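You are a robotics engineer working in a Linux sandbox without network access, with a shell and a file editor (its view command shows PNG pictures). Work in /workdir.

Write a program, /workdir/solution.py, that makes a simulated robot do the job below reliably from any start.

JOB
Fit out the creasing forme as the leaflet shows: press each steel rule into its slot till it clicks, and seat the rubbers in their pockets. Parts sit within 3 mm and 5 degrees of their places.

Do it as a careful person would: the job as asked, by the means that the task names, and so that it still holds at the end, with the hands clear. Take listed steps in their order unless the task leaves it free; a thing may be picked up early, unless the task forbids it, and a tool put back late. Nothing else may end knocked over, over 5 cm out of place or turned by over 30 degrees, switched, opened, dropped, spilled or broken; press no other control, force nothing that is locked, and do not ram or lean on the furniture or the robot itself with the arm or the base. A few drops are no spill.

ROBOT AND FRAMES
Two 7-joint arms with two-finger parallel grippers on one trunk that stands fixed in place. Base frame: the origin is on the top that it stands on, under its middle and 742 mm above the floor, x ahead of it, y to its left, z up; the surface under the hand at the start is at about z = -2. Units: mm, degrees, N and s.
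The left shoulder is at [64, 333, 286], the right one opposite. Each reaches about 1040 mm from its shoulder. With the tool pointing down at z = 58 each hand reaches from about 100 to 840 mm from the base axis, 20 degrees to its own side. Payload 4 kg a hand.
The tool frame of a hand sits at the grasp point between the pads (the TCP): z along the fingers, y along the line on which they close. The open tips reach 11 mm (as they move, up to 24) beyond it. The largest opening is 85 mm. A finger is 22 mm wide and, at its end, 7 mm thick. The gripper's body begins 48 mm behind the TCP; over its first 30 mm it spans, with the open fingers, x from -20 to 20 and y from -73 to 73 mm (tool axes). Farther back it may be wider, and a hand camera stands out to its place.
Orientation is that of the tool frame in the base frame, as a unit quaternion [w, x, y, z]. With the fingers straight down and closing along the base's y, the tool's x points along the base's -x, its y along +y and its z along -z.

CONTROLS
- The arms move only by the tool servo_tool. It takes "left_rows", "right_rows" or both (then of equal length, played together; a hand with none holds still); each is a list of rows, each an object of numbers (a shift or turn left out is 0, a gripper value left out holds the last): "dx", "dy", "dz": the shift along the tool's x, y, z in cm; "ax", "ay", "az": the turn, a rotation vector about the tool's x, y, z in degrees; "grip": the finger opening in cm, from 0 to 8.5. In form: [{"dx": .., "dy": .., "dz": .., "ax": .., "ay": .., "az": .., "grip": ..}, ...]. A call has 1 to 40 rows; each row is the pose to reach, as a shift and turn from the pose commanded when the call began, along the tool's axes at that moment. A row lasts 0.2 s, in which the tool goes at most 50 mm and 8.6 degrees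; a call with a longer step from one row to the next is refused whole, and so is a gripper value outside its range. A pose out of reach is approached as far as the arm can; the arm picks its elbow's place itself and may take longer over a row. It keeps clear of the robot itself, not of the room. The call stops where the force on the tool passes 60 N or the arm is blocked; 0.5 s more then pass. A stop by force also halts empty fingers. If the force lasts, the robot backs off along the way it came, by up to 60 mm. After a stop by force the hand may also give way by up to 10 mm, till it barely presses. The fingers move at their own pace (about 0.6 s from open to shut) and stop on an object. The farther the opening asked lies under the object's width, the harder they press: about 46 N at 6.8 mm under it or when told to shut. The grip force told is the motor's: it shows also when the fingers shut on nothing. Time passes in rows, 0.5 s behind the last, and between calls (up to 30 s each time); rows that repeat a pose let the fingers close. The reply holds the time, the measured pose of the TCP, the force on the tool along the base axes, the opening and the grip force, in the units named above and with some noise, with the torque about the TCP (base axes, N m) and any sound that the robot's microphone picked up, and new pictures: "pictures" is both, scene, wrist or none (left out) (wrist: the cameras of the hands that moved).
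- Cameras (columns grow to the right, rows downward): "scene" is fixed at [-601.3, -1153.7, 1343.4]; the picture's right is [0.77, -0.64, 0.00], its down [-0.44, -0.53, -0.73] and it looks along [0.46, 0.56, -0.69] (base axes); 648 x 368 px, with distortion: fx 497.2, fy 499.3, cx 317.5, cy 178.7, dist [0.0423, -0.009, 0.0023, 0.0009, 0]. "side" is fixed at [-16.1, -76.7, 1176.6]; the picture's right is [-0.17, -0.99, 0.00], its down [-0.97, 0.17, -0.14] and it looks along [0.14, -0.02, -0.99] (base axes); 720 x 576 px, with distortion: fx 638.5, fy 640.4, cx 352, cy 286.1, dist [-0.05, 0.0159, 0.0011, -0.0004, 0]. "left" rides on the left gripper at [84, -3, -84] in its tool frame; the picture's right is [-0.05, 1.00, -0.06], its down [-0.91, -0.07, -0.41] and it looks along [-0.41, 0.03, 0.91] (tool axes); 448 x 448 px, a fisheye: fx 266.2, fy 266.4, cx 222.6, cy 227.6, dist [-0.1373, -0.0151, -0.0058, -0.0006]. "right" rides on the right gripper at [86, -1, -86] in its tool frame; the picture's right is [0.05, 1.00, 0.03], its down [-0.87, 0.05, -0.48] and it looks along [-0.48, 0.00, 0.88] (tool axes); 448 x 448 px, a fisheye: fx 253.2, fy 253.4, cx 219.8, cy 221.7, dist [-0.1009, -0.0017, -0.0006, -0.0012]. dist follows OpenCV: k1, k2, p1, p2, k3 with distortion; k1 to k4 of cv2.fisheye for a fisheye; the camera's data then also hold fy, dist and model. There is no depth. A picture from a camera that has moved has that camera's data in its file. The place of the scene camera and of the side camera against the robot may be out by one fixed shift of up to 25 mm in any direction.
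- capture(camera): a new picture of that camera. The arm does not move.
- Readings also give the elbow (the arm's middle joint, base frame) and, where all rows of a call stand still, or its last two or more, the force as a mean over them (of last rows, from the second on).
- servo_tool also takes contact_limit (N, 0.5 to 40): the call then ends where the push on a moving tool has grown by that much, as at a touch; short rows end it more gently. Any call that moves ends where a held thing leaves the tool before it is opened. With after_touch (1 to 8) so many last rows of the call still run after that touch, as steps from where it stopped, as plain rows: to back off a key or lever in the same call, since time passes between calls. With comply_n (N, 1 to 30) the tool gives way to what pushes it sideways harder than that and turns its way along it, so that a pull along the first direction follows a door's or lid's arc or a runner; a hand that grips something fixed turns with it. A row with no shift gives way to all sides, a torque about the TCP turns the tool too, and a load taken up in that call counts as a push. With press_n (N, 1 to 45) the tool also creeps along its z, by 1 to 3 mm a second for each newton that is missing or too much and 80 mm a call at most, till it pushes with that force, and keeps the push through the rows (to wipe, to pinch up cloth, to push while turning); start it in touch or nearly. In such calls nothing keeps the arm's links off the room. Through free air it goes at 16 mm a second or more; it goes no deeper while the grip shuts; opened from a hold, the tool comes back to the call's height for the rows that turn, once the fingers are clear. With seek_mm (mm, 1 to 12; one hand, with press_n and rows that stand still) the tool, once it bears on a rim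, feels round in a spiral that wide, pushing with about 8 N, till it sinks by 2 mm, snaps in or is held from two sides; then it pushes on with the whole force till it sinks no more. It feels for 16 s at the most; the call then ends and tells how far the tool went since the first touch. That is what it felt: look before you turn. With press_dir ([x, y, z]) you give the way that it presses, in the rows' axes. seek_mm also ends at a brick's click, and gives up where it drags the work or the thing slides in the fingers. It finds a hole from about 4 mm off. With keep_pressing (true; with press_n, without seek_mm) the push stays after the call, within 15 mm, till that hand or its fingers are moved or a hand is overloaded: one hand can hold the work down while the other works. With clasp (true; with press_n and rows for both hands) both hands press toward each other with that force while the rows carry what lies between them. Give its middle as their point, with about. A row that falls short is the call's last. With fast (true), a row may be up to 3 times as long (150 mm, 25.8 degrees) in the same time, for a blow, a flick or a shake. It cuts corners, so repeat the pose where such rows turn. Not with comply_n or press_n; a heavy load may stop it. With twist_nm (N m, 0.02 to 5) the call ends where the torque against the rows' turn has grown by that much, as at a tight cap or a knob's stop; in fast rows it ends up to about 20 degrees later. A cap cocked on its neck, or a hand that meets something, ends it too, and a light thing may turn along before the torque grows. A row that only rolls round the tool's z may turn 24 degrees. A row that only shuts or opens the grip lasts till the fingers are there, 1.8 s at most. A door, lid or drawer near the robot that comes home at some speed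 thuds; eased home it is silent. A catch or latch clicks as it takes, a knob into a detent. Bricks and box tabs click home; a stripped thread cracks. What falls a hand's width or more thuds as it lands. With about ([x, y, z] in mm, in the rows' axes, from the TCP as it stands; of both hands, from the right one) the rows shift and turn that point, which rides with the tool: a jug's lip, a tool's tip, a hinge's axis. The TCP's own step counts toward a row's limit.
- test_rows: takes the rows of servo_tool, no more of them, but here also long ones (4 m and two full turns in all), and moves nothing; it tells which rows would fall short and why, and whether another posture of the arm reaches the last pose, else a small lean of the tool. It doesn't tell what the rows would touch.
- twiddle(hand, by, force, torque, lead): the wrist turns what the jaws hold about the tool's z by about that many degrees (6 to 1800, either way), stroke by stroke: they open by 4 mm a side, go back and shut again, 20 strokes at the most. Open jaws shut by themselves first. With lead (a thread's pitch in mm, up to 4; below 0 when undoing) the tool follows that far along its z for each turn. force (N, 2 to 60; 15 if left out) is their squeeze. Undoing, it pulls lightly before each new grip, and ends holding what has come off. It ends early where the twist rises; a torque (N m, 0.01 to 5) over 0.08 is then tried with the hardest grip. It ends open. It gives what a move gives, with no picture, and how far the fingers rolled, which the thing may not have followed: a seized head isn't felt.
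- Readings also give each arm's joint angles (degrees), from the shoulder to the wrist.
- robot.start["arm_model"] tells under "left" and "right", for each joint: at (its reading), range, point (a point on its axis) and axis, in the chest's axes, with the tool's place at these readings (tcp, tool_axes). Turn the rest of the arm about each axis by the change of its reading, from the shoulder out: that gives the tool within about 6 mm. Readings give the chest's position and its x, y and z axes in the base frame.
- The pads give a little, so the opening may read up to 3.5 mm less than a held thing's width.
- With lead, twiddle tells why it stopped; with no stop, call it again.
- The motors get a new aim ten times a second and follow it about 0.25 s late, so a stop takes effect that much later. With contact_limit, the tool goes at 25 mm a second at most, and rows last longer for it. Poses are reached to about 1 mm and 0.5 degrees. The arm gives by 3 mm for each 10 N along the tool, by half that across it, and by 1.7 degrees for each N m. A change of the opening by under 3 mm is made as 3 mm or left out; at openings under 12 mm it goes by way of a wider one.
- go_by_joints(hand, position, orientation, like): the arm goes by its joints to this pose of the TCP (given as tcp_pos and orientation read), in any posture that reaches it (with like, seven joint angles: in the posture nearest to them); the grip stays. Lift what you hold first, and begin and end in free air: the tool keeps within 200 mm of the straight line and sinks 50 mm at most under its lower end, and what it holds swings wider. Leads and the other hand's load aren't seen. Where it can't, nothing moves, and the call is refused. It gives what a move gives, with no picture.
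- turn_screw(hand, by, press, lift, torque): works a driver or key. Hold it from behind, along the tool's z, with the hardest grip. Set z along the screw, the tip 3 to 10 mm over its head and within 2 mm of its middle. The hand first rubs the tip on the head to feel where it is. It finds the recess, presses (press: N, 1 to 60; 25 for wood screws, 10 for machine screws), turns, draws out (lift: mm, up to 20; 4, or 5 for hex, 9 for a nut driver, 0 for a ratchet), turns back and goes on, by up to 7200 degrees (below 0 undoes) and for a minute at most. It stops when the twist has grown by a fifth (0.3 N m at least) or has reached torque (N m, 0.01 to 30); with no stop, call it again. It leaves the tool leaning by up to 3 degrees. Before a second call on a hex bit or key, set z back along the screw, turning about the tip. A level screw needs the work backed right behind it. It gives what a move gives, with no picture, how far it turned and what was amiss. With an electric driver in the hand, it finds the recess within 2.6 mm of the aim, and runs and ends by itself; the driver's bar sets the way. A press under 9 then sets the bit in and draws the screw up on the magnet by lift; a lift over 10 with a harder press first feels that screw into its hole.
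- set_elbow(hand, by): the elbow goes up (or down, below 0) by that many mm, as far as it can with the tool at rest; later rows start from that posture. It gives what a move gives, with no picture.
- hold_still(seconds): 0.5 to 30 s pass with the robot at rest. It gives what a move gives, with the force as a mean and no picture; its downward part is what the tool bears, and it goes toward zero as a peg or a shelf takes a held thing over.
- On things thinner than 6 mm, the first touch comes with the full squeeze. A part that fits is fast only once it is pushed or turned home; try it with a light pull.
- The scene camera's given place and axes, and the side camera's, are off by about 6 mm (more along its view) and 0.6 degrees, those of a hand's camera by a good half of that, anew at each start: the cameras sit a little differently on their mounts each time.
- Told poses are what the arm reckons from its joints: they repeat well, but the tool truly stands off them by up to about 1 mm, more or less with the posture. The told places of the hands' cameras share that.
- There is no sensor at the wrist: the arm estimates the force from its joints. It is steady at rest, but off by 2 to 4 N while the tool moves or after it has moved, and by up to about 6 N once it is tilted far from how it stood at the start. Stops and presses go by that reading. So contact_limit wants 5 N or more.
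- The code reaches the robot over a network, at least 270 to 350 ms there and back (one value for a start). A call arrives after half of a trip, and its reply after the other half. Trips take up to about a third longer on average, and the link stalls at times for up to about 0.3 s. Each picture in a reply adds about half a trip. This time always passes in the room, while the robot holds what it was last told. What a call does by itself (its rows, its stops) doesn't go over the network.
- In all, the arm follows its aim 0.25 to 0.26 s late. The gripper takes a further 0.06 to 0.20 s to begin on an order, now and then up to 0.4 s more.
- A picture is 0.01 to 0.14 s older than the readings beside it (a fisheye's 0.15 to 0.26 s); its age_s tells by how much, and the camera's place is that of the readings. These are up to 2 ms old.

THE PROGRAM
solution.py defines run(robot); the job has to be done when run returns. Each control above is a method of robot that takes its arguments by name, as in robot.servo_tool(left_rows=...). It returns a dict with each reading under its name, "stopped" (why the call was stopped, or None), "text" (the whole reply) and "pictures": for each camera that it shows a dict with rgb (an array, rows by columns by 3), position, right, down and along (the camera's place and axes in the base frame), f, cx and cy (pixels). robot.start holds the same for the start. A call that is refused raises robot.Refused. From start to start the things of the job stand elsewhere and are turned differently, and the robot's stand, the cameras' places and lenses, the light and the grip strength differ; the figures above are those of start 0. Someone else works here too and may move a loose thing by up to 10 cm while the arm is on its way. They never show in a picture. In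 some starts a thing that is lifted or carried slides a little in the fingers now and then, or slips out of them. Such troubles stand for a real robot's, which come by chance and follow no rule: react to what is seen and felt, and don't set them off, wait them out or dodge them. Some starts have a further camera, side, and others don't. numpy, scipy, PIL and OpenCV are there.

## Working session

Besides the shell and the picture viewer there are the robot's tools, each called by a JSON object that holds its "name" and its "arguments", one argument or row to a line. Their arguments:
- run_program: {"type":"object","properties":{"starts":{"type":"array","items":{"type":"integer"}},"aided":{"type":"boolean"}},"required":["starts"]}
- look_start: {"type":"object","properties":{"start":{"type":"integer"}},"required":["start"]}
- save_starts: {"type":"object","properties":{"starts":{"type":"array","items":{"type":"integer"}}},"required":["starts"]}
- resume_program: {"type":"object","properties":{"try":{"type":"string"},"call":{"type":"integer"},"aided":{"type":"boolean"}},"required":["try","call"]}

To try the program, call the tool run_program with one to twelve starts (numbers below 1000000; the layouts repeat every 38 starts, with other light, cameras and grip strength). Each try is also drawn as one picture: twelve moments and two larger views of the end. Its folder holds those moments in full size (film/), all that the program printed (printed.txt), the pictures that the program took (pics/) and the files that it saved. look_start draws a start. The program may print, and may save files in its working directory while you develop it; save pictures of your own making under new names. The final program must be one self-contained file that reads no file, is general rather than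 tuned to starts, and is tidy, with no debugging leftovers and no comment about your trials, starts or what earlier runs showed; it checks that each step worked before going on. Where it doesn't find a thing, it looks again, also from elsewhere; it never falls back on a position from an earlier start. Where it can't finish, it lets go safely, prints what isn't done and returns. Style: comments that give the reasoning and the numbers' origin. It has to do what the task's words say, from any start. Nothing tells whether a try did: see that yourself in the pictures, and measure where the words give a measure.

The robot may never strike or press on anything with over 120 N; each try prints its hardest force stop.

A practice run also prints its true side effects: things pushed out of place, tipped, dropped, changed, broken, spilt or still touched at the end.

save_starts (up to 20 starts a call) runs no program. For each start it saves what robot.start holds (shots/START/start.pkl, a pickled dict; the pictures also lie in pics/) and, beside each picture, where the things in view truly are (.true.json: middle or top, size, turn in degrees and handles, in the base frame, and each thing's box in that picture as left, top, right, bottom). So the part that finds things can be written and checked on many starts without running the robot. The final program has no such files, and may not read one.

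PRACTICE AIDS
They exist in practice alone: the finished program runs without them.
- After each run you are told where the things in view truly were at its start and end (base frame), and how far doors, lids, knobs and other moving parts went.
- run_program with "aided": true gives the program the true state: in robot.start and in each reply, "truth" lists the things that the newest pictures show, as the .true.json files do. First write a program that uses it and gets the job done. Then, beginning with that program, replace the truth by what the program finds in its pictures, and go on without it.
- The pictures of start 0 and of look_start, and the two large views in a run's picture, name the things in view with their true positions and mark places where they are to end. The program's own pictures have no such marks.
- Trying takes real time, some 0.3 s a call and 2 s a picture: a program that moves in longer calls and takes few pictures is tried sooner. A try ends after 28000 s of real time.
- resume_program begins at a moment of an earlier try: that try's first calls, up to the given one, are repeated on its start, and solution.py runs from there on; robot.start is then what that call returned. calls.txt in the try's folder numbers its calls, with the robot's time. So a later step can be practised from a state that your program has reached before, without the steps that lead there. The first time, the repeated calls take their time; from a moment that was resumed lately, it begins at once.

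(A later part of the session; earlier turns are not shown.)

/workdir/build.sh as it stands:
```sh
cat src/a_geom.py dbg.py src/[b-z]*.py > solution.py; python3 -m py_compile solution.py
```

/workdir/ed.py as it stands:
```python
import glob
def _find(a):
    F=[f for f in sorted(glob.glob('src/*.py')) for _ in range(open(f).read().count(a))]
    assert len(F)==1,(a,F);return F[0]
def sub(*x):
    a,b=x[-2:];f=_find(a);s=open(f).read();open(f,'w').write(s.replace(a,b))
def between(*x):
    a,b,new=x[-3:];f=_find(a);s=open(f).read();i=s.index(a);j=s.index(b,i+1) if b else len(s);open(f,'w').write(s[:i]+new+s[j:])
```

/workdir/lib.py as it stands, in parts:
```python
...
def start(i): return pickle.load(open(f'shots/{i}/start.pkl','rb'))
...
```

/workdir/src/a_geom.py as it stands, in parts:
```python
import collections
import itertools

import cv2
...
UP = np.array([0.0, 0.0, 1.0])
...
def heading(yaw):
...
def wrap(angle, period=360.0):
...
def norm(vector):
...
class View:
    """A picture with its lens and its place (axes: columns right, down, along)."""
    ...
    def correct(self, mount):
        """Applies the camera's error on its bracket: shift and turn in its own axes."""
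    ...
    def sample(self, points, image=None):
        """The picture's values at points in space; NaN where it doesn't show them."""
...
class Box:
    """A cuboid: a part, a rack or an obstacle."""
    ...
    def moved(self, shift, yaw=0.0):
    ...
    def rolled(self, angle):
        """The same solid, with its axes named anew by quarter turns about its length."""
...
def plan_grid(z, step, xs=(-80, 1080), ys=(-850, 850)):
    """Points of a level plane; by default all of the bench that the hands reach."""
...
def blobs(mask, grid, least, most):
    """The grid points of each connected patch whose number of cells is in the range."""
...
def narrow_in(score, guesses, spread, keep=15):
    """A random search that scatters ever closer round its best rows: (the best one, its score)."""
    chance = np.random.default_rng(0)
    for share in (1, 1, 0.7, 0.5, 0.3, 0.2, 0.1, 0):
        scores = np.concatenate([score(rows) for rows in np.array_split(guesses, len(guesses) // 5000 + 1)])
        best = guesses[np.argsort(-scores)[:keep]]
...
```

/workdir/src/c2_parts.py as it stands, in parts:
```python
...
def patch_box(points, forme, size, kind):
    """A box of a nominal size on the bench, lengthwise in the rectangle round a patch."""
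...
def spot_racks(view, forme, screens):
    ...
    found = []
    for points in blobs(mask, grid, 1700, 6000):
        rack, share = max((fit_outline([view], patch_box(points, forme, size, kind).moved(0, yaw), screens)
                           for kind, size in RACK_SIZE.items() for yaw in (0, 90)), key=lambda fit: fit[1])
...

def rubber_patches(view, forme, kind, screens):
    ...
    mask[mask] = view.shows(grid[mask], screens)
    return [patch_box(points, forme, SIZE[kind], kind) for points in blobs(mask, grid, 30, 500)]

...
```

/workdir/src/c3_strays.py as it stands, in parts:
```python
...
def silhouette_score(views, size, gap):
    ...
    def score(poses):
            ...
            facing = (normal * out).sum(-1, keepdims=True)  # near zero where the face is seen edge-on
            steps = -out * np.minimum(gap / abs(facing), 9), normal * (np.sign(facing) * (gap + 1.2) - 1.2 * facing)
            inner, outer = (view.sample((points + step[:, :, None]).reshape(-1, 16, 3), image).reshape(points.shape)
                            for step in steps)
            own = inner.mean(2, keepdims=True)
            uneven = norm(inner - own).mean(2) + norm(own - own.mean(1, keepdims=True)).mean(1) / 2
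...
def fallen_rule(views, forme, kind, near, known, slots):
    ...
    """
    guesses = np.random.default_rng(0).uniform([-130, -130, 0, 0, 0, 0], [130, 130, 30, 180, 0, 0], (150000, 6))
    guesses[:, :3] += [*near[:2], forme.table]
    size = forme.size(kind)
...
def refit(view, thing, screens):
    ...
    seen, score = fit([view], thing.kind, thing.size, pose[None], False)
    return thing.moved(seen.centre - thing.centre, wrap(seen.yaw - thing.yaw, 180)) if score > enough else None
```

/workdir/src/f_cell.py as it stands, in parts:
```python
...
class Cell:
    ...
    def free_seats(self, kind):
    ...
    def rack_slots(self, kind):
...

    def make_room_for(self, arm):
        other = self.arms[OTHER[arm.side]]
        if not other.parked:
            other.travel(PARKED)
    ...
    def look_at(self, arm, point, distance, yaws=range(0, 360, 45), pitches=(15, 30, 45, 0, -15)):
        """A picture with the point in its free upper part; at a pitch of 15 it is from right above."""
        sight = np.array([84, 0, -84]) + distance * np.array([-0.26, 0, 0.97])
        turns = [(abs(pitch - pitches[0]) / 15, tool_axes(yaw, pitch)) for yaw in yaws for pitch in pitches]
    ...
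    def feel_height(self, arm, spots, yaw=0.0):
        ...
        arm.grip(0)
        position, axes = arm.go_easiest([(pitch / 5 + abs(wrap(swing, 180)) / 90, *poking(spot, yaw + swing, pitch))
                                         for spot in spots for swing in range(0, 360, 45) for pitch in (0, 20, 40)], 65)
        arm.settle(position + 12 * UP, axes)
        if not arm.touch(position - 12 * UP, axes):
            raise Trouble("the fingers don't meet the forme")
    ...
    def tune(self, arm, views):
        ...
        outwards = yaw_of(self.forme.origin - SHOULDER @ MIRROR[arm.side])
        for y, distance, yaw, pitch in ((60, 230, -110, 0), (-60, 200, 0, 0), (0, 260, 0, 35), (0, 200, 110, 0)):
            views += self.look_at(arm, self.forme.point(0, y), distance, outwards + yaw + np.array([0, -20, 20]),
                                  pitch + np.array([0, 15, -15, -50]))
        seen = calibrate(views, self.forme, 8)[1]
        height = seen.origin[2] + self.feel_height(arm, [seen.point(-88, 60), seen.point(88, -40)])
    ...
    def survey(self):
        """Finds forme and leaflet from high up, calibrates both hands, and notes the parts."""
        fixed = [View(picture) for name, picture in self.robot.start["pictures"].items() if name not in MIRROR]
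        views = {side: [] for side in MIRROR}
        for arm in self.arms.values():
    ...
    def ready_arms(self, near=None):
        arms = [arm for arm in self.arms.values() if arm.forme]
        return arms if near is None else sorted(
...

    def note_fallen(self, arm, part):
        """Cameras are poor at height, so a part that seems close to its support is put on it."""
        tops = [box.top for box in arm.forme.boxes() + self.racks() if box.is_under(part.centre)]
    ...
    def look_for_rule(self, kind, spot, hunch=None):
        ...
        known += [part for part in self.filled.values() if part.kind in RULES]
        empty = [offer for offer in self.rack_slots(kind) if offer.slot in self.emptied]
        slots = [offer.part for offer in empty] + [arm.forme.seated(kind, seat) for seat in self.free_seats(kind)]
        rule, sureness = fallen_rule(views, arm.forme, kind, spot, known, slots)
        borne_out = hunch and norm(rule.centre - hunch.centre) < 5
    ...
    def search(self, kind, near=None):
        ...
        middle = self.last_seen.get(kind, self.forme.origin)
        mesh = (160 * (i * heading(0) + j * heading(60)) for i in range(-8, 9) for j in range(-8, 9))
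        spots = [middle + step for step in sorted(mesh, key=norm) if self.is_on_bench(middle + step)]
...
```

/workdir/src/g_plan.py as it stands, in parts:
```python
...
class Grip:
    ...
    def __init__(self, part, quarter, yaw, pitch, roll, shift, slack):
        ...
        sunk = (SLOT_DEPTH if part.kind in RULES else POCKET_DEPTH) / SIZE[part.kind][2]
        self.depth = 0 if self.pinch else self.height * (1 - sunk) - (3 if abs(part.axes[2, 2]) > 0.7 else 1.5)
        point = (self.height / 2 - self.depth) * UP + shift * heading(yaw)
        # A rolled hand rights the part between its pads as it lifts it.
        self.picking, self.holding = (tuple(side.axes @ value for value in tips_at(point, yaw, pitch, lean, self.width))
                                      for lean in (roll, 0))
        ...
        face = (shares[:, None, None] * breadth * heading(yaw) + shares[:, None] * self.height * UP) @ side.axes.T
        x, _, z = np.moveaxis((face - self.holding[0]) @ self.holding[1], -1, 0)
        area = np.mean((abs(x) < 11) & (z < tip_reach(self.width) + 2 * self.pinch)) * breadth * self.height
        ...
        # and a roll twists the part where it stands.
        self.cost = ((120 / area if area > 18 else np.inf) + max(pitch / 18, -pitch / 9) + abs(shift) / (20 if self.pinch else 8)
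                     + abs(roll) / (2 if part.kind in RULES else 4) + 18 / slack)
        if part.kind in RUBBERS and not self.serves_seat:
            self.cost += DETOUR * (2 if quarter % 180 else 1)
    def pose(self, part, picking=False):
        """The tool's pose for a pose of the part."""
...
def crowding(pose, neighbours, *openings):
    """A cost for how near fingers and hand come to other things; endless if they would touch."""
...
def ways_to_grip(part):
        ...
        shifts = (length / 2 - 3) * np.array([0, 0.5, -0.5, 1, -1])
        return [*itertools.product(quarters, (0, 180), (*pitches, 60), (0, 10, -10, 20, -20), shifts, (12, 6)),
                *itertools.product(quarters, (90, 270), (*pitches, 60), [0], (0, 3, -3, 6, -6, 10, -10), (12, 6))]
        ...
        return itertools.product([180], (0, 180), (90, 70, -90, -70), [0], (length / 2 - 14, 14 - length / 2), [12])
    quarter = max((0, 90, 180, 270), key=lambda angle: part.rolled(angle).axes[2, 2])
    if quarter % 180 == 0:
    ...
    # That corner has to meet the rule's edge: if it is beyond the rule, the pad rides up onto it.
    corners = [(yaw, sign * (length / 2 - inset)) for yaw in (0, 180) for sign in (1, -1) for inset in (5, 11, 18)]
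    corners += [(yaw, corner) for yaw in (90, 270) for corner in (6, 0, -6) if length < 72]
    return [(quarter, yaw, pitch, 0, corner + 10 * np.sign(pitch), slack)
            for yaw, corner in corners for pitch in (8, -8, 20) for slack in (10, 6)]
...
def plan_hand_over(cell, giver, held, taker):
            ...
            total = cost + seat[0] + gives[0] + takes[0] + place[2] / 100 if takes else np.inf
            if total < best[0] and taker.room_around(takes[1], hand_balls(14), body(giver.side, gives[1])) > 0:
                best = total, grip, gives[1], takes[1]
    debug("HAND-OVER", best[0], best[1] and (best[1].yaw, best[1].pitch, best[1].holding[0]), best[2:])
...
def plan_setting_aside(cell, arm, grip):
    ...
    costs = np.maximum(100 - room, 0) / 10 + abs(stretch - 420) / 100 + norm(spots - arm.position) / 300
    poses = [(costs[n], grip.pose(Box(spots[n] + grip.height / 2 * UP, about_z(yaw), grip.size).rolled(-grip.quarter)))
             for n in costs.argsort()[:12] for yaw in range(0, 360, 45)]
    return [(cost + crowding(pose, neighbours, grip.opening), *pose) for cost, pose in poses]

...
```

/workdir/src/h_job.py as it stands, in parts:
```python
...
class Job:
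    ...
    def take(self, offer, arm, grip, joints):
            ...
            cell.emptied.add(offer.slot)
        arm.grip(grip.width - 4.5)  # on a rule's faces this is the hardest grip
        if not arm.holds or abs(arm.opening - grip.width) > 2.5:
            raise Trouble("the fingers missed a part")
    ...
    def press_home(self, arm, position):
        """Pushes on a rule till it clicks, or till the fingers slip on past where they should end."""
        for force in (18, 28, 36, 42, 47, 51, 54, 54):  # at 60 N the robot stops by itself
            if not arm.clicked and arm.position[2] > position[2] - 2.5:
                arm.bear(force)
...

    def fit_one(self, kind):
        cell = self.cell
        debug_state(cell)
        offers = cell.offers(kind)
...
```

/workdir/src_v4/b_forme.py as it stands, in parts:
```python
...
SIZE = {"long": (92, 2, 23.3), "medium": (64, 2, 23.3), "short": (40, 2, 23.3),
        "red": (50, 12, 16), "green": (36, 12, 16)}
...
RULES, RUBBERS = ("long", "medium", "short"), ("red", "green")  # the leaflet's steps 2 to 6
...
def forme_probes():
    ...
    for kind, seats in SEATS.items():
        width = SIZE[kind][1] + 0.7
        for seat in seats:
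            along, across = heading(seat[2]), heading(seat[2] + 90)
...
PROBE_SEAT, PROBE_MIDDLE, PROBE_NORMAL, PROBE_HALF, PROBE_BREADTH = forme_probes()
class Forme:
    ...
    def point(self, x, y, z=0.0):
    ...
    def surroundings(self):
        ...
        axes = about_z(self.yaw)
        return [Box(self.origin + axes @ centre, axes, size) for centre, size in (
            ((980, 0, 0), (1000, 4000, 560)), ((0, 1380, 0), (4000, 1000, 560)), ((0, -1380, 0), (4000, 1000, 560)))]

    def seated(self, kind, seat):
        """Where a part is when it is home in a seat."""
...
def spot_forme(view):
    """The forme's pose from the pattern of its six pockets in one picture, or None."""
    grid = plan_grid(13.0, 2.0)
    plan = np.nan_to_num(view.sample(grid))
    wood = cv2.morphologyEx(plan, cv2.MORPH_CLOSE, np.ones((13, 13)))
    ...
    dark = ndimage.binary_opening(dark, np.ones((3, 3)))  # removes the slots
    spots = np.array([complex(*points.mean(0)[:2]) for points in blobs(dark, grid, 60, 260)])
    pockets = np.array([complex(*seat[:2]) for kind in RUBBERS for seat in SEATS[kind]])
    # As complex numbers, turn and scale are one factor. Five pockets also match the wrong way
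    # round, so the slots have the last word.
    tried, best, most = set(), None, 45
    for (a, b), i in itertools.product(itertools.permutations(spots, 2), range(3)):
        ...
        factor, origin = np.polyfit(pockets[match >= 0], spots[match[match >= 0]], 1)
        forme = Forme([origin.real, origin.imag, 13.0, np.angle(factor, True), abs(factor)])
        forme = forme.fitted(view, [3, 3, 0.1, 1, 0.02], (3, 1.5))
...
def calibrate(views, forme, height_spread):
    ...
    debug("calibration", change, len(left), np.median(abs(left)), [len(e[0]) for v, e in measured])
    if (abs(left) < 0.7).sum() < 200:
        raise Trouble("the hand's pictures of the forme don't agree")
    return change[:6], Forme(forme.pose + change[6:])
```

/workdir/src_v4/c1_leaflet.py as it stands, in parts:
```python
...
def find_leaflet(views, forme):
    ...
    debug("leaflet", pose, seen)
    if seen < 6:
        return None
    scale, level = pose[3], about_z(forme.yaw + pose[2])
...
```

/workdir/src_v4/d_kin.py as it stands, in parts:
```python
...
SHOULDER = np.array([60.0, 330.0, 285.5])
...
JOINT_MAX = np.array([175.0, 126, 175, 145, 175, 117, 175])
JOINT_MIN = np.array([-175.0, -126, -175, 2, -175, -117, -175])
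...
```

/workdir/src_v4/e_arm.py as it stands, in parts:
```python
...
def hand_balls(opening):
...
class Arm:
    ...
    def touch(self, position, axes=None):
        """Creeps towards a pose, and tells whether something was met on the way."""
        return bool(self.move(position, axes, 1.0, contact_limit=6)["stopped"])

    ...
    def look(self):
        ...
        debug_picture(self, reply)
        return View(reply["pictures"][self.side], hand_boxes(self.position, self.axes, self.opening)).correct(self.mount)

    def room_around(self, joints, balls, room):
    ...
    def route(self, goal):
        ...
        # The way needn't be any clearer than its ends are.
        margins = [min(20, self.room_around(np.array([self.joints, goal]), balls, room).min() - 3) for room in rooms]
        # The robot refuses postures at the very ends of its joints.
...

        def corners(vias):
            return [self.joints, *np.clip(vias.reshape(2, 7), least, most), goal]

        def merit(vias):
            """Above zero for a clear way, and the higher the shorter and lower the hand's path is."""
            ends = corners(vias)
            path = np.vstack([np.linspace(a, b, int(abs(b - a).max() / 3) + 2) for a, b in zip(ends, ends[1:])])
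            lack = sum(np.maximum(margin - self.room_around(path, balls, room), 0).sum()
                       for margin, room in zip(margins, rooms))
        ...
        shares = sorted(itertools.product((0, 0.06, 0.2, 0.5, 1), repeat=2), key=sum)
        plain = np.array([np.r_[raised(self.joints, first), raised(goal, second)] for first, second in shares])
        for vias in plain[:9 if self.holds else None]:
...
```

```bash
cd /workdir && python3 - <<'E'
from ed import *
sub('import collections\nimport itertools\n','''"""Fits out a creasing forme in the leaflet's order: twelve steel rules, then six rubbers.

Each hand's camera is calibrated on the forme's slots, and the forme's height is felt. Every part
is looked at again just before it is gripped, and is felt into its seat. A rule counts as done
when it has clicked, a rubber when it has been measured in its pocket by eye and by touch. A part
that was moved or has slipped is searched for and taken up as it lies; a rule that lies flat is
righted by passing it to the other hand.

Units are mm, degrees and N, in the base frame. Costs only rank choices: 1 is a small drawback,
and 10 a last resort.
"""
import collections
import itertools
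''')
sub('''        return [Box(self.origin + axes @ centre, axes, size) for centre, size in (
            ((980, 0, 0), (1000, 4000, 560)), ((0, 1380, 0), (4000, 1000, 560)), ((0, -1380, 0), (4000, 1000, 560)))]
''','''        blocks = [((980, 0, 0), (1000, 4000, 560))] + [((0, y, 0), (4000, 1000, 560)) for y in (1380, -1380)]
        return [Box(self.origin + axes @ centre, axes, size) for centre, size in blocks]
''')
between('            steps = -out * np.minimum','            own = inner.mean(2','''            inwards = -out * np.minimum(gap / abs(facing), 9)
            outwards = normal * (np.sign(facing) * (gap + 1.2) - 1.2 * facing)  # past the rule's thickness
            probes = [(points + step[:, :, None]).reshape(-1, 16, 3) for step in (inwards, outwards)]
            inner, outer = (view.sample(spots, image).reshape(points.shape) for spots in probes)
''')
sub('''    guesses = np.random.default_rng(0).uniform([-130, -130, 0, 0, 0, 0], [130, 130, 30, 180, 0, 0], (150000, 6))
''','''    chance = np.random.default_rng(0)
    guesses = chance.uniform([-130, -130, 0, 0, 0, 0], [130, 130, 30, 180, 0, 0], (150000, 6))
''')
sub('''    return thing.moved(seen.centre - thing.centre, wrap(seen.yaw - thing.yaw, 180)) if score > enough else None
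''','''    if score <= enough:
        return None
    return thing.moved(seen.centre - thing.centre, wrap(seen.yaw - thing.yaw, 180))
''')
sub('''        return View(reply["pictures"][self.side], hand_boxes(self.position, self.axes, self.opening)).correct(self.mount)
''','''        hand = hand_boxes(self.position, self.axes, self.opening)
        return View(reply["pictures"][self.side], hand).correct(self.mount)
''')
between('        margins = [min(20,','\n        def corners','''        ends = np.array([self.joints, goal])
        margins = [min(20, self.room_around(ends, balls, room).min() - 3) for room in rooms]
        # The robot refuses postures at the very ends of its joints.
        least, most = np.min([JOINT_MIN + 6, *ends], 0), np.max([JOINT_MAX - 6, *ends], 0)
''')
between('            ends = corners(vias)','            lack = sum','''            legs = zip(corners(vias), corners(vias)[1:])
            path = np.vstack([np.linspace(a, b, int(abs(b - a).max() / 3) + 2) for a, b in legs])
''')
sub('np.r_[raised(self.joints, first), raised(goal, second)] for first, second in shares]','np.r_[raised(self.joints, a), raised(goal, b)] for a, b in shares]')
between('        position, axes = arm.go_easiest([(pitch / 5','        arm.settle(position + 12 * UP, axes)\n','''        choices = [(pitch / 5 + abs(wrap(swing, 180)) / 90, *poking(spot, yaw + swing, pitch))
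                   for spot in spots for swing in range(0, 360, 45) for pitch in (0, 20, 40)]
        position, axes = arm.go_easiest(choices, 65)
''')
between('        for y, distance, yaw, pitch in ((60, 230','        seen = calibrate','''        # Turns of the hand show the camera's sideways error; leans and distances, that along its view.
        looks = (60, 230, -110, 0), (-60, 200, 0, 0), (0, 260, 0, 35), (0, 200, 110, 0)
        for y, distance, yaw, pitch in looks:
            yaws, pitches = outwards + yaw + np.array([0, -20, 20]), pitch + np.array([0, 15, -15, -50])
            views += self.look_at(arm, self.forme.point(0, y), distance, yaws, pitches)
''')
sub('''        fixed = [View(picture) for name, picture in self.robot.start["pictures"].items() if name not in MIRROR]
''','''        pictures = self.robot.start["pictures"]
        fixed = [View(pictures[name]) for name in pictures if name not in MIRROR]
''')
between('        arms = [arm for arm in self.arms.values() if arm.forme]','\n    def note_fallen','''        """The calibrated arms, the handiest first: an arm is freest 420 mm out from its shoulder."""
        def cost(arm):
            return abs(norm((near - SHOULDER @ MIRROR[arm.side])[:2]) - 420) + 100 * arm.parked
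        arms = [arm for arm in self.arms.values() if arm.forme]
        return arms if near is None else sorted(arms, key=cost)
''')
between('        empty = [offer for offer in self.rack_slots','        rule, sureness = fallen_rule','''        slots = [offer.part for offer in self.rack_slots(kind) if offer.slot in self.emptied]
        slots += [arm.forme.seated(kind, seat) for seat in self.free_seats(kind)]
''')
sub('''        self.depth = 0 if self.pinch else self.height * (1 - sunk) - (3 if abs(part.axes[2, 2]) > 0.7 else 1.5)
''','''        spare = 3 if abs(part.axes[2, 2]) > 0.7 else 1.5
        self.depth = 0 if self.pinch else self.height * (1 - sunk) - spare
''')
between('        self.picking, self.holding = (tuple','        x, _, z = np.moveaxis','''        poses = [tips_at(point, yaw, pitch, lean, self.width) for lean in (roll, 0)]
        self.picking, self.holding = ((side.axes @ position, side.axes @ axes) for position, axes in poses)
        shares = np.linspace(-0.475, 0.475, 20)[:, None]
        face = (shares[:, None] * breadth * heading(yaw) + shares * self.height * UP) @ side.axes.T
''')
between('        self.cost = ((120 / area','        if part.kind in RUBBERS and not self.serves_seat','''        self.cost = (120 / area if area > 18 else np.inf) + max(pitch / 18, -pitch / 9) + 18 / slack
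        self.cost += abs(shift) / (20 if self.pinch else 8) + abs(roll) / (2 if part.kind in RULES else 4)
''')
between('        return [*itertools.product(quarters, (0, 180)','    quarter = max((0, 90','''        pitches += (60,)
        by_sides = quarters, (0, 180), pitches, (0, 10, -10, 20, -20), shifts, (12, 6)
        by_ends = quarters, (90, 270), pitches, [0], (0, 3, -3, 6, -6, 10, -10), (12, 6)
        return [*itertools.product(*by_sides), *itertools.product(*by_ends)]
    if abs(part.axes[2, 0]) > 0.7:  # a rule on its end is taken beside its foot, for the other hand
        shifts = length / 2 - 14, 14 - length / 2
        return itertools.product([180], (0, 180), (90, 70, -90, -70), [0], shifts, [12])
''')
sub('''    corners = [(yaw, sign * (length / 2 - inset)) for yaw in (0, 180) for sign in (1, -1) for inset in (5, 11, 18)]
''','''    corners = [(yaw, sign * (length / 2 - inset))
               for yaw in (0, 180) for sign in (1, -1) for inset in (5, 11, 18)]
''')
sub('''            if total < best[0] and taker.room_around(takes[1], hand_balls(14), body(giver.side, gives[1])) > 0:
''','''            if total >= best[0]:
                continue
            if taker.room_around(takes[1], hand_balls(14), body(giver.side, gives[1])) > 0:
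''')
between('    poses = [(costs[n], grip.pose(Box','    return [(cost + crowding(pose, neighbours, grip.opening)','''    standing = Box(grip.height / 2 * UP, np.eye(3), grip.size).rolled(-grip.quarter)
    poses = [(costs[n], grip.pose(standing.moved(spots[n], yaw)))
             for n in costs.argsort()[:12] for yaw in range(0, 360, 45)]
''')
# numbers' origins
sub('''    grid = plan_grid(13.0, 2.0)
''','''    height = 13.0  # a first guess: the board's thickness over a bench just under the base
    grid = plan_grid(height, 2.0)
''')
sub('origin.imag, 13.0,','origin.imag, height,')
sub('''    spots = np.array([complex(*points.mean(0)[:2])''','''    # A pocket covers 115 or 160 cells of the grid.
    spots = np.array([complex(*points.mean(0)[:2])''')
sub('''round, so the slots have the last word.
''','''round, so the slots have the last word: a good third of their probes have to be found.
''')
sub("        width = SIZE[kind][1] + 0.7\n","        width = SIZE[kind][1] + 0.7  # with the part's play\n")
sub("blobs(mask, grid, 1700, 6000):\n","blobs(mask, grid, 1700, 6000):  # the racks cover 2700 and 3800 cells\n")
sub("""    return [patch_box(points, forme, SIZE[kind], kind) for""","""    # From right above, a rubber covers 70 or 100 cells; from aside, several times as many.
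    return [patch_box(points, forme, SIZE[kind], kind) for""")
sub("    if seen < 6:\n","    if seen < 6:  # a drawing that shows clearly in one picture scores 1\n")
sub("    if (abs(left) < 0.7).sum() < 200:\n","    if (abs(left) < 0.7).sum() < 200:  # about two whole pictures' worth of probes\n")
sub("""        \"\"\"Creeps towards a pose, and tells whether something was met on the way.\"\"\"
""","""        \"\"\"Creeps towards a pose, and tells whether something was met: 6 N is just over the noise.\"\"\"
""")
sub("""        arm.grip(grip.width - 4.5)  # on a rule's faces this is the hardest grip
""","""        arm.grip(grip.width - 4.5)  # the hardest grip on a rule's faces, two thirds of it on a rubber
""")
sub("""        sight = np.array([84, 0, -84]) + distance""","""        # In the tool's axes: the camera's stated place, and a ray that passes well over the fingers.
        sight = np.array([84, 0, -84]) + distance""")
sub("""        mesh = (160 * (i""","""        # A close look covers 130 mm all round, so at this spacing every part is whole in one of them.
        mesh = (160 * (i""")
sub("""        for force in (18, 28, 36, 42, 47, 51, 54, 54):  # at 60 N the robot stops by itself
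""","""        # A push fit takes up to about 42 N, the reading may be 6 N off, and at 60 N the robot stops.
        for force in (18, 28, 36, 42, 47, 51, 54, 54):
""")
sub('''    def fit_one(self, kind):
''','''    def fit_one(self, kind):
        """One try at bringing a part of a kind to a seat, or at least a step nearer to that."""
''')
sub('''    def make_room_for(self, arm):
''','''    def make_room_for(self, arm):
        """The arms take turns: the other one waits at its own side."""
''')
E
python3 final.py; awk 'length>110 {print FILENAME": "FNR": "$0}' src/*.py | grep -v 'debug' | sed 's/src\///'; sh build.sh; python3 -c "
from off import *;print(len(PROBE_SEAT))"
```

```text
1981 lines; over 100: 91 over 110: 0 over 120: 0
unused ['_', '__init__', 'run']
120
```

{"name": "run_program", "arguments": {
  "starts": [78,48,58,59,43,42,45,61],
  "aided": true
}}

```text
start 78: the program ran to its end; ended at 1325 s after 538 calls; force stops 0; side effects: none; picture: runs/034_start78/film.png
truly, at the start (base frame, mm): ejection rubber middle [42.0, -183.0, 7.0], turned -18.0 degrees; ejection rubber middle [169.0, -57.0, 7.0], turned 84.0 degrees; ejection rubber middle [338.0, 207.0, 7.0], turned 103.0 degrees; ejection rubber middle [940.0, -147.0, 7.0], turned -20.0 degrees; ejection rubber middle [347.0, 61.0, 7.0], turned 65.0 degrees; ejection rubber middle [696.0, -120.0, 7.0], turned -80.0 degrees; long creasing rule middle [751.0, -224.0, 17.0], turned -160.0 degrees; long creasing rule middle [781.0, -213.0, 17.0], turned -160.0 degrees; long creasing rule middle [812.0, -202.0, 17.0], turned -160.0 degrees; long creasing rule middle [842.0, -191.0, 17.0], turned -160.0 degrees; medium creasing rule middle [160.0, -201.0, 17.0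], turned 128.0 degrees; medium creasing rule middle [187.0, -180.0, 17.0], turned 128.0 degrees; medium creasing rule middle [214.0, -158.0, 17.0], turned 128.0 degrees; medium creasing rule middle [241.0, -137.0, 17.0], turned 128.0 degrees; short creasing rule middle [211.0, -266.0, 17.0], turned 128.0 degrees; short creasing rule middle [238.0, -244.0, 17.0], turned 128.0 degrees
truly, at the end (base frame, mm): ejection rubber middle [489.0, -52.0, 21.0], turned -6.0 degrees; ejection rubber middle [432.0, -46.0, 21.0], turned -6.0 degrees; ejection rubber middle [546.0, -57.0, 21.0], turned -6.0 degrees; ejection rubber middle [603.0, -64.0, 21.0], turned -5.0 degrees; ejection rubber middle [440.0, 24.0, 21.0], turned 174.0 degrees; ejection rubber middle [538.0, -128.0, 21.0], turned -6.0 degrees; long creasing rule middle [398.0, -42.0, 17.0], turned -6.0 degrees; long creasing rule middle [466.0, -50.0, 17.0], turned 174.0 degrees; long creasing rule middle [512.0, -54.0, 17.0], turned 174.0 degrees; long creasing rule middle [580.0, -61.0, 17.0], turned 174.0 degrees; medium creasing rule middle [536.0, -151.0, 17.0], turned 174.0 degrees; medium creasing rule middle [541.0, -105.0, 17.0], turned 174.0 degrees; medium creasing rule middle [442.0, 47.0, 17.0], turned 174.0 degrees; medium creasing rule middle [437.0, 1.0, 17.0], turned 174.0 degrees; short creasing rule middle [494.0, -4.0, 17.0], turned 174.0 degrees; short creasing rule middle [608.0, -16.0, 17.0], turned 174.0 degrees
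Setback with a medium rule: a part didn't get into its seat
Setback with a red rubber: the fingers missed a part
All rules are clicked in and all rubbers seated.

start 48: the program ran to its end; ended at 1107 s after 465 calls; force stops 0; side effects: none; picture: runs/034_start48/film.png
truly, at the start (base frame, mm): ejection rubber middle [480.0, 303.0, 8.0], turned 81.0 degrees; ejection rubber middle [340.0, 261.0, 8.0], turned -116.0 degrees; ejection rubber middle [475.0, -45.0, 8.0], turned -177.0 degrees; ejection rubber middle [197.0, 174.0, 8.0], turned 174.0 degrees; ejection rubber middle [184.0, -110.0, 8.0], turned 114.0 degrees; ejection rubber middle [455.0, 376.0, 8.0], turned -152.0 degrees; long creasing rule middle [343.0, -292.0, 19.0], turned -82.0 degrees; long creasing rule middle [338.0, -257.0, 19.0], turned -82.0 degrees; long creasing rule middle [333.0, -222.0, 19.0], turned -82.0 degrees; long creasing rule middle [327.0, -186.0, 19.0], turned -82.0 degrees; medium creasing rule middle [281.0, 352.0, 19.0], turned -93.0 degrees; medium creasing rule middle [243.0, 354.0, 19.0], turned -93.0 degrees; medium creasing rule middle [206.0, 356.0, 19.0], turned -93.0 degrees; medium creasing rule middle [168.0, 358.0, 19.0], turned -93.0 degrees; short creasing rule middle [285.0, 442.0, 19.0], turned -93.0 degrees; short creasing rule middle [248.0, 444.0, 19.0], turned -93.0 degrees
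truly, at the end (base frame, mm): ejection rubber middle [336.0, 23.0, 24.0], turned 86.0 degrees; ejection rubber middle [344.0, 149.0, 24.0], turned -94.0 degrees; ejection rubber middle [331.0, -39.0, 24.0], turned -94.0 degrees; ejection rubber middle [340.0, 86.0, 24.0], turned 86.0 degrees; ejection rubber middle [258.0, 28.0, 24.0], turned 86.0 degrees; ejection rubber middle [421.0, 144.0, 24.0], turned 87.0 degrees; long creasing rule middle [338.0, 61.0, 19.0], turned -94.0 degrees; long creasing rule middle [341.0, 111.0, 19.0], turned -94.0 degrees; long creasing rule middle [333.0, -14.0, 19.0], turned -94.0 degrees; long creasing rule middle [346.0, 186.0, 19.0], turned -94.0 degrees; medium creasing rule middle [395.0, 145.0, 19.0], turned -94.0 degrees; medium creasing rule middle [233.0, 30.0, 19.0], turned -94.0 degrees; medium creasing rule middle [283.0, 27.0, 19.0], turned -94.0 degrees; medium creasing rule middle [445.0, 142.0, 19.0], turned -94.0 degrees; short creasing rule middle [287.0, 90.0, 19.0], turned -94.0 degrees; short creasing rule middle [383.0, -42.0, 19.0], turned 86.0 degrees
Setback with a medium rule: the arm falls short of a pose
All rules are clicked in and all rubbers seated.

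start 58: the program ran to its end; ended at 1062 s after 454 calls; force stops 0; side effects: none; picture: runs/034_start58/film.png
truly, at the start (base frame, mm): ejection rubber middle [124.0, 139.0, 1.0], turned -32.0 degrees; ejection rubber middle [386.0, 231.0, 1.0], turned 38.0 degrees; ejection rubber middle [484.0, -261.0, 1.0], turned -47.0 degrees; ejection rubber middle [335.0, 367.0, 1.0], turned -143.0 degrees; ejection rubber middle [601.0, -208.0, 1.0], turned 46.0 degrees; ejection rubber middle [396.0, 367.0, 1.0], turned 77.0 degrees; long creasing rule middle [254.0, -264.0, 11.0], turned 98.0 degrees; long creasing rule middle [259.0, -296.0, 11.0], turned 98.0 degrees; long creasing rule middle [264.0, -328.0, 11.0], turned 98.0 degrees; long creasing rule middle [269.0, -360.0, 11.0], turned 98.0 degrees; medium creasing rule middle [206.0, 272.0, 11.0], turned 112.0 degrees; medium creasing rule middle [237.0, 285.0, 11.0], turned 112.0 degrees; medium creasing rule middle [269.0, 298.0, 11.0], turned 112.0 degrees; medium creasing rule middle [301.0, 311.0, 11.0], turned 112.0 degrees; short creasing rule middle [237.0, 196.0, 11.0], turned 112.0 degrees; short creasing rule middle [269.0, 209.0, 11.0], turned 112.0 degrees
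truly, at the end (base frame, mm): ejection rubber middle [353.0, -60.0, 15.0], turned -83.0 degrees; ejection rubber middle [341.0, 54.0, 15.0], turned 95.0 degrees; ejection rubber middle [360.0, -117.0, 15.0], turned -84.0 degrees; ejection rubber middle [348.0, -3.0, 15.0], turned 96.0 degrees; ejection rubber middle [412.0, 61.0, 15.0], turned -83.0 degrees; ejection rubber middle [284.0, -68.0, 15.0], turned -84.0 degrees; long creasing rule middle [338.0, 88.0, 11.0], turned 96.0 degrees; long creasing rule middle [345.0, 20.0, 11.0], turned 96.0 degrees; long creasing rule middle [350.0, -26.0, 11.0], turned 96.0 degrees; long creasing rule middle [357.0, -94.0, 11.0], turned 96.0 degrees; medium creasing rule middle [389.0, 59.0, 11.0], turned 96.0 degrees; medium creasing rule middle [260.0, -70.0, 11.0], turned 96.0 degrees; medium creasing rule middle [306.0, -65.0, 11.0], turned 96.0 degrees; medium creasing rule middle [434.0, 64.0, 11.0], turned 96.0 degrees; short creasing rule middle [312.0, -122.0, 11.0], turned 96.0 degrees; short creasing rule middle [300.0, -8.0, 11.0], turned 96.0 degrees
All rules are clicked in and all rubbers seated.

start 59: the program ran to its end; ended at 1085 s after 446 calls; force stops 0; side effects: none; picture: runs/034_start59/film.png
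truly, at the start (base frame, mm): ejection rubber middle [418.0, 308.0, 3.0], turned 22.0 degrees; ejection rubber middle [112.0, 228.0, 3.0], turned -152.0 degrees; ejection rubber middle [378.0, 268.0, 3.0], turned -86.0 degrees; ejection rubber middle [430.0, -254.0, 3.0], turned -2.0 degrees; ejection rubber middle [159.0, 92.0, 3.0], turned -92.0 degrees; ejection rubber middle [364.0, -407.0, 3.0], turned -102.0 degrees; long creasing rule middle [243.0, 314.0, 14.0], turned 78.0 degrees; long creasing rule middle [235.0, 279.0, 14.0], turned 78.0 degrees; long creasing rule middle [227.0, 243.0, 14.0], turned 78.0 degrees; long creasing rule middle [220.0, 208.0, 14.0], turned 78.0 degrees; medium creasing rule middle [173.0, -315.0, 14.0], turned 98.0 degrees; medium creasing rule middle [211.0, -310.0, 14.0], turned 98.0 degrees; medium creasing rule middle [249.0, -305.0, 14.0], turned 98.0 degrees; medium creasing rule middle [287.0, -299.0, 14.0], turned 98.0 degrees; short creasing rule middle [186.0, -406.0, 14.0], turned 98.0 degrees; short creasing rule middle [224.0, -401.0, 14.0], turned 98.0 degrees
truly, at the end (base frame, mm): ejection rubber middle [320.0, -66.0, 19.0], turned -88.0 degrees; ejection rubber middle [318.0, -2.0, 19.0], turned -89.0 degrees; ejection rubber middle [318.0, 61.0, 19.0], turned -89.0 degrees; ejection rubber middle [321.0, -130.0, 19.0], turned -88.0 degrees; ejection rubber middle [395.0, 64.0, 19.0], turned -88.0 degrees; ejection rubber middle [241.0, -67.0, 19.0], turned -89.0 degrees; long creasing rule middle [316.0, 100.0, 14.0], turned 91.0 degrees; long creasing rule middle [318.0, 23.0, 14.0], turned 91.0 degrees; long creasing rule middle [319.0, -28.0, 14.0], turned 91.0 degrees; long creasing rule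 middle [321.0, -104.0, 14.0], turned 91.0 degrees; medium creasing rule middle [421.0, 64.0, 14.0], turned -89.0 degrees; medium creasing rule middle [370.0, 63.0, 14.0], turned 92.0 degrees; medium creasing rule middle [216.0, -68.0, 14.0], turned 92.0 degrees; medium creasing rule middle [267.0, -67.0, 14.0], turned 91.0 degrees; short creasing rule middle [375.0, -128.0, 14.0], turned 91.0 degrees; short creasing rule middle [265.0, -3.0, 14.0], turned -89.0 degrees
All rules are clicked in and all rubbers seated.

start 43: the program ran to its end; ended at 1235 s after 498 calls; force stops 0; side effects: none; picture: runs/034_start43/film.png
truly, at the start (base frame, mm): ejection rubber middle [190.0, 313.0, 1.0], turned -24.0 degrees; ejection rubber middle [629.0, 201.0, 1.0], turned 9.0 degrees; ejection rubber middle [431.0, 216.0, 1.0], turned 29.0 degrees; ejection rubber middle [243.0, 445.0, 1.0], turned -127.0 degrees; ejection rubber middle [182.0, -97.0, 1.0], turned 33.0 degrees; ejection rubber middle [539.0, -351.0, 1.0], turned -144.0 degrees; long creasing rule middle [300.0, 310.0, 11.0], turned 84.0 degrees; long creasing rule middle [297.0, 278.0, 11.0], turned 84.0 degrees; long creasing rule middle [293.0, 246.0, 11.0], turned 84.0 degrees; long creasing rule middle [289.0, 214.0, 11.0], turned 84.0 degrees; medium creasing rule middle [253.0, -301.0, 11.0], turned 80.0 degrees; medium creasing rule middle [287.0, -306.0, 11.0], turned 80.0 degrees; medium creasing rule middle [320.0, -312.0, 11.0], turned 80.0 degrees; medium creasing rule middle [354.0, -318.0, 11.0], turned 80.0 degrees; short creasing rule middle [239.0, -381.0, 11.0], turned 80.0 degrees; short creasing rule middle [273.0, -387.0, 11.0], turned 80.0 degrees
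truly, at the end (base frame, mm): ejection rubber middle [350.0, 69.0, 15.0], turned -90.0 degrees; ejection rubber middle [349.0, -102.0, 15.0], turned -91.0 degrees; ejection rubber middle [350.0, 12.0, 15.0], turned -91.0 degrees; ejection rubber middle [349.0, -45.0, 15.0], turned 89.0 degrees; ejection rubber middle [279.0, -44.0, 15.0], turned 89.0 degrees; ejection rubber middle [421.0, 68.0, 15.0], turned -91.0 degrees; long creasing rule middle [351.0, 103.0, 10.0], turned 89.0 degrees; long creasing rule middle [350.0, 35.0, 10.0], turned 90.0 degrees; long creasing rule middle [350.0, -11.0, 10.0], turned 90.0 degrees; long creasing rule middle [349.0, -79.0, 10.0], turned 90.0 degrees; medium creasing rule middle [257.0, -44.0, 10.0], turned 89.0 degrees; medium creasing rule middle [444.0, 68.0, 10.0], turned 89.0 degrees; medium creasing rule middle [302.0, -45.0, 10.0], turned 89.0 degrees; medium creasing rule middle [398.0, 68.0, 10.0], turned 90.0 degrees; short creasing rule middle [398.0, 11.0, 10.0], turned 89.0 degrees; short creasing rule middle [302.0, -101.0, 10.0], turned 89.0 degrees
Setback with a red rubber: the fingers missed a part
All rules are clicked in and all rubbers seated.

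start 42: the program ran to its end; ended at 1533 s after 623 calls; force stops 1, the hardest at 60 N; side effects: none; picture: runs/034_start42/film.png
truly, at the start (base frame, mm): ejection rubber middle [574.0, 433.0, 7.0], turned 124.0 degrees; ejection rubber middle [168.0, 226.0, 7.0], turned -85.0 degrees; ejection rubber middle [503.0, 157.0, 7.0], turned 157.0 degrees; ejection rubber middle [542.0, 365.0, 7.0], turned 47.0 degrees; ejection rubber middle [192.0, 125.0, 7.0], turned 8.0 degrees; ejection rubber middle [158.0, -232.0, 7.0], turned -91.0 degrees; long creasing rule middle [370.0, 425.0, 18.0], turned 71.0 degrees; long creasing rule middle [359.0, 391.0, 18.0], turned 71.0 degrees; long creasing rule middle [347.0, 358.0, 18.0], turned 71.0 degrees; long creasing rule middle [336.0, 325.0, 18.0], turned 71.0 degrees; medium creasing rule middle [307.0, -126.0, 18.0], turned 86.0 degrees; medium creasing rule middle [344.0, -128.0, 18.0], turned 86.0 degrees; medium creasing rule middle [381.0, -131.0, 18.0], turned 86.0 degrees; medium creasing rule middle [418.0, -133.0, 18.0], turned 86.0 degrees; short creasing rule middle [301.0, -214.0, 18.0], turned 86.0 degrees; short creasing rule middle [338.0, -217.0, 18.0], turned 86.0 degrees
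truly, at the end (base frame, mm): ejection rubber middle [354.0, 111.0, 22.0], turned 86.0 degrees; ejection rubber middle [350.0, 49.0, 22.0], turned -94.0 degrees; ejection rubber middle [359.0, 173.0, 22.0], turned -95.0 degrees; ejection rubber middle [345.0, -12.0, 22.0], turned -95.0 degrees; ejection rubber middle [274.0, 56.0, 22.0], turned -94.0 degrees; ejection rubber middle [436.0, 168.0, 22.0], turned -95.0 degrees; long creasing rule middle [353.0, 87.0, 17.0], turned -94.0 degrees; long creasing rule middle [357.0, 136.0, 17.0], turned 86.0 degrees; long creasing rule middle [347.0, 13.0, 17.0], turned -94.0 degrees; long creasing rule middle [362.0, 211.0, 17.0], turned 86.0 degrees; medium creasing rule middle [249.0, 58.0, 17.0], turned 86.0 degrees; medium creasing rule middle [299.0, 54.0, 17.0], turned 86.0 degrees; medium creasing rule middle [411.0, 170.0, 17.0], turned 86.0 degrees; medium creasing rule middle [460.0, 166.0, 17.0], turned 86.0 degrees; short creasing rule middle [303.0, 116.0, 17.0], turned 86.0 degrees; short creasing rule middle [294.0, -8.0, 17.0], turned 86.0 degrees
Setback with a short rule: the arm was stopped on its way
Setback with a short rule: the fingers missed a part
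Setback with a short rule: a rule doesn't click, so it is taken to be upside down
Setback with a red rubber: the arm was stopped on its way
All rules are clicked in and all rubbers seated.

start 45: the program ran to its end; ended at 1406 s after 569 calls; force stops 0; side effects: none; picture: runs/034_start45/film.png
truly, at the start (base frame, mm): ejection rubber middle [467.0, 36.0, 1.0], turned 7.0 degrees; ejection rubber middle [65.0, 159.0, 1.0], turned -162.0 degrees; ejection rubber middle [358.0, -322.0, 1.0], turned 52.0 degrees; ejection rubber middle [243.0, -543.0, 1.0], turned 118.0 degrees; ejection rubber middle [333.0, 364.0, 1.0], turned 62.0 degrees; ejection rubber middle [427.0, 109.0, 1.0], turned -20.0 degrees; long creasing rule middle [294.0, 234.0, 12.0], turned 108.0 degrees; long creasing rule middle [305.0, 201.0, 12.0], turned 108.0 degrees; long creasing rule middle [316.0, 167.0, 12.0], turned 108.0 degrees; long creasing rule middle [327.0, 134.0, 12.0], turned 108.0 degrees; medium creasing rule middle [150.0, -331.0, 12.0], turned 80.0 degrees; medium creasing rule middle [186.0, -337.0, 12.0], turned 80.0 degrees; medium creasing rule middle [223.0, -344.0, 12.0], turned 80.0 degrees; medium creasing rule middle [259.0, -350.0, 12.0], turned 80.0 degrees; short creasing rule middle [134.0, -418.0, 12.0], turned 80.0 degrees; short creasing rule middle [171.0, -425.0, 12.0], turned 80.0 degrees
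truly, at the end (base frame, mm): ejection rubber middle [317.0, -1.0, 17.0], turned 84.0 degrees; ejection rubber middle [312.0, -63.0, 17.0], turned -95.0 degrees; ejection rubber middle [306.0, -124.0, 17.0], turned 85.0 degrees; ejection rubber middle [301.0, -185.0, 16.0], turned 85.0 degrees; ejection rubber middle [392.0, -8.0, 16.0], turned -95.0 degrees; ejection rubber middle [230.0, -117.0, 17.0], turned 85.0 degrees; long creasing rule middle [313.0, -38.0, 12.0], turned 85.0 degrees; long creasing rule middle [320.0, 36.0, 12.0], turned 85.0 degrees; long creasing rule middle [302.0, -161.0, 12.0], turned 85.0 degrees; long creasing rule middle [309.0, -87.0, 12.0], turned 85.0 degrees; medium creasing rule middle [254.0, -119.0, 12.0], turned 85.0 degrees; medium creasing rule middle [417.0, -10.0, 12.0], turned 85.0 degrees; medium creasing rule middle [368.0, -5.0, 12.0], turned 85.0 degrees; medium creasing rule middle [205.0, -115.0, 12.0], turned 85.0 degrees; short creasing rule middle [362.0, -67.0, 12.0], turned 85.0 degrees; short creasing rule middle [351.0, -190.0, 12.0], turned 85.0 degrees
Setback with a long rule: a part slipped as it was lifted
Setback with a long rule: the arm was stopped on its way
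Setback with a medium rule: a part slipped as it was lifted
Setback with a red rubber: the fingers missed a part
All rules are clicked in and all rubbers seated.

start 61: the program ran to its end; ended at 1586 s after 624 calls; force stops 0; side effects: none; picture: runs/034_start61/film.png
truly, at the start (base frame, mm): ejection rubber middle [227.0, 323.0, -2.0], turned -152.0 degrees; ejection rubber middle [333.0, 342.0, -2.0], turned -159.0 degrees; ejection rubber middle [307.0, 253.0, -2.0], turned 43.0 degrees; ejection rubber middle [95.0, 41.0, -2.0], turned -56.0 degrees; ejection rubber middle [433.0, -221.0, -2.0], turned -166.0 degrees; ejection rubber middle [176.0, -410.0, -2.0], turned 156.0 degrees; long creasing rule middle [214.0, 263.0, 8.0], turned 97.0 degrees; long creasing rule middle [218.0, 231.0, 8.0], turned 97.0 degrees; long creasing rule middle [222.0, 200.0, 8.0], turned 97.0 degrees; long creasing rule middle [226.0, 168.0, 8.0], turned 97.0 degrees; medium creasing rule middle [231.0, -329.0, 8.0], turned 115.0 degrees; medium creasing rule middle [262.0, -314.0, 8.0], turned 115.0 degrees; medium creasing rule middle [292.0, -300.0, 8.0], turned 115.0 degrees; medium creasing rule middle [322.0, -286.0, 8.0], turned 115.0 degrees; short creasing rule middle [265.0, -401.0, 8.0], turned 115.0 degrees; short creasing rule middle [296.0, -387.0, 8.0], turned 115.0 degrees
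truly, at the end (base frame, mm): ejection rubber middle [297.0, -120.0, 12.0], turned -86.0 degrees; ejection rubber middle [288.0, -9.0, 12.0], turned -84.0 degrees; ejection rubber middle [293.0, -65.0, 12.0], turned -85.0 degrees; ejection rubber middle [282.0, 46.0, 12.0], turned -85.0 degrees; ejection rubber middle [352.0, 52.0, 12.0], turned 95.0 degrees; ejection rubber middle [224.0, -71.0, 12.0], turned 95.0 degrees; long creasing rule middle [279.0, 80.0, 8.0], turned 95.0 degrees; long creasing rule middle [285.0, 13.0, 8.0], turned 95.0 degrees; long creasing rule middle [289.0, -31.0, 8.0], turned 95.0 degrees; long creasing rule middle [295.0, -98.0, 8.0], turned 95.0 degrees; medium creasing rule middle [373.0, 55.0, 8.0], turned 95.0 degrees; medium creasing rule middle [202.0, -73.0, 8.0], turned 95.0 degrees; medium creasing rule middle [329.0, 51.0, 8.0], turned 95.0 degrees; medium creasing rule middle [246.0, -69.0, 8.0], turned 95.0 degrees; short creasing rule middle [344.0, -116.0, 8.0], turned 95.0 degrees; short creasing rule middle [251.0, -125.0, 8.0], turned 95.0 degrees
Setback with a medium rule: the arm was stopped on its way
Setback with a medium rule: the fingers missed a part
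Setback with a medium rule: a rule doesn't click, so it is taken to be upside down
Setback with a red rubber: the fingers missed a part
Setback with a red rubber: the arm falls short of a pose
Setback with a red rubber: the arm falls short of a pose
All rules are clicked in and all rubbers seated.
```

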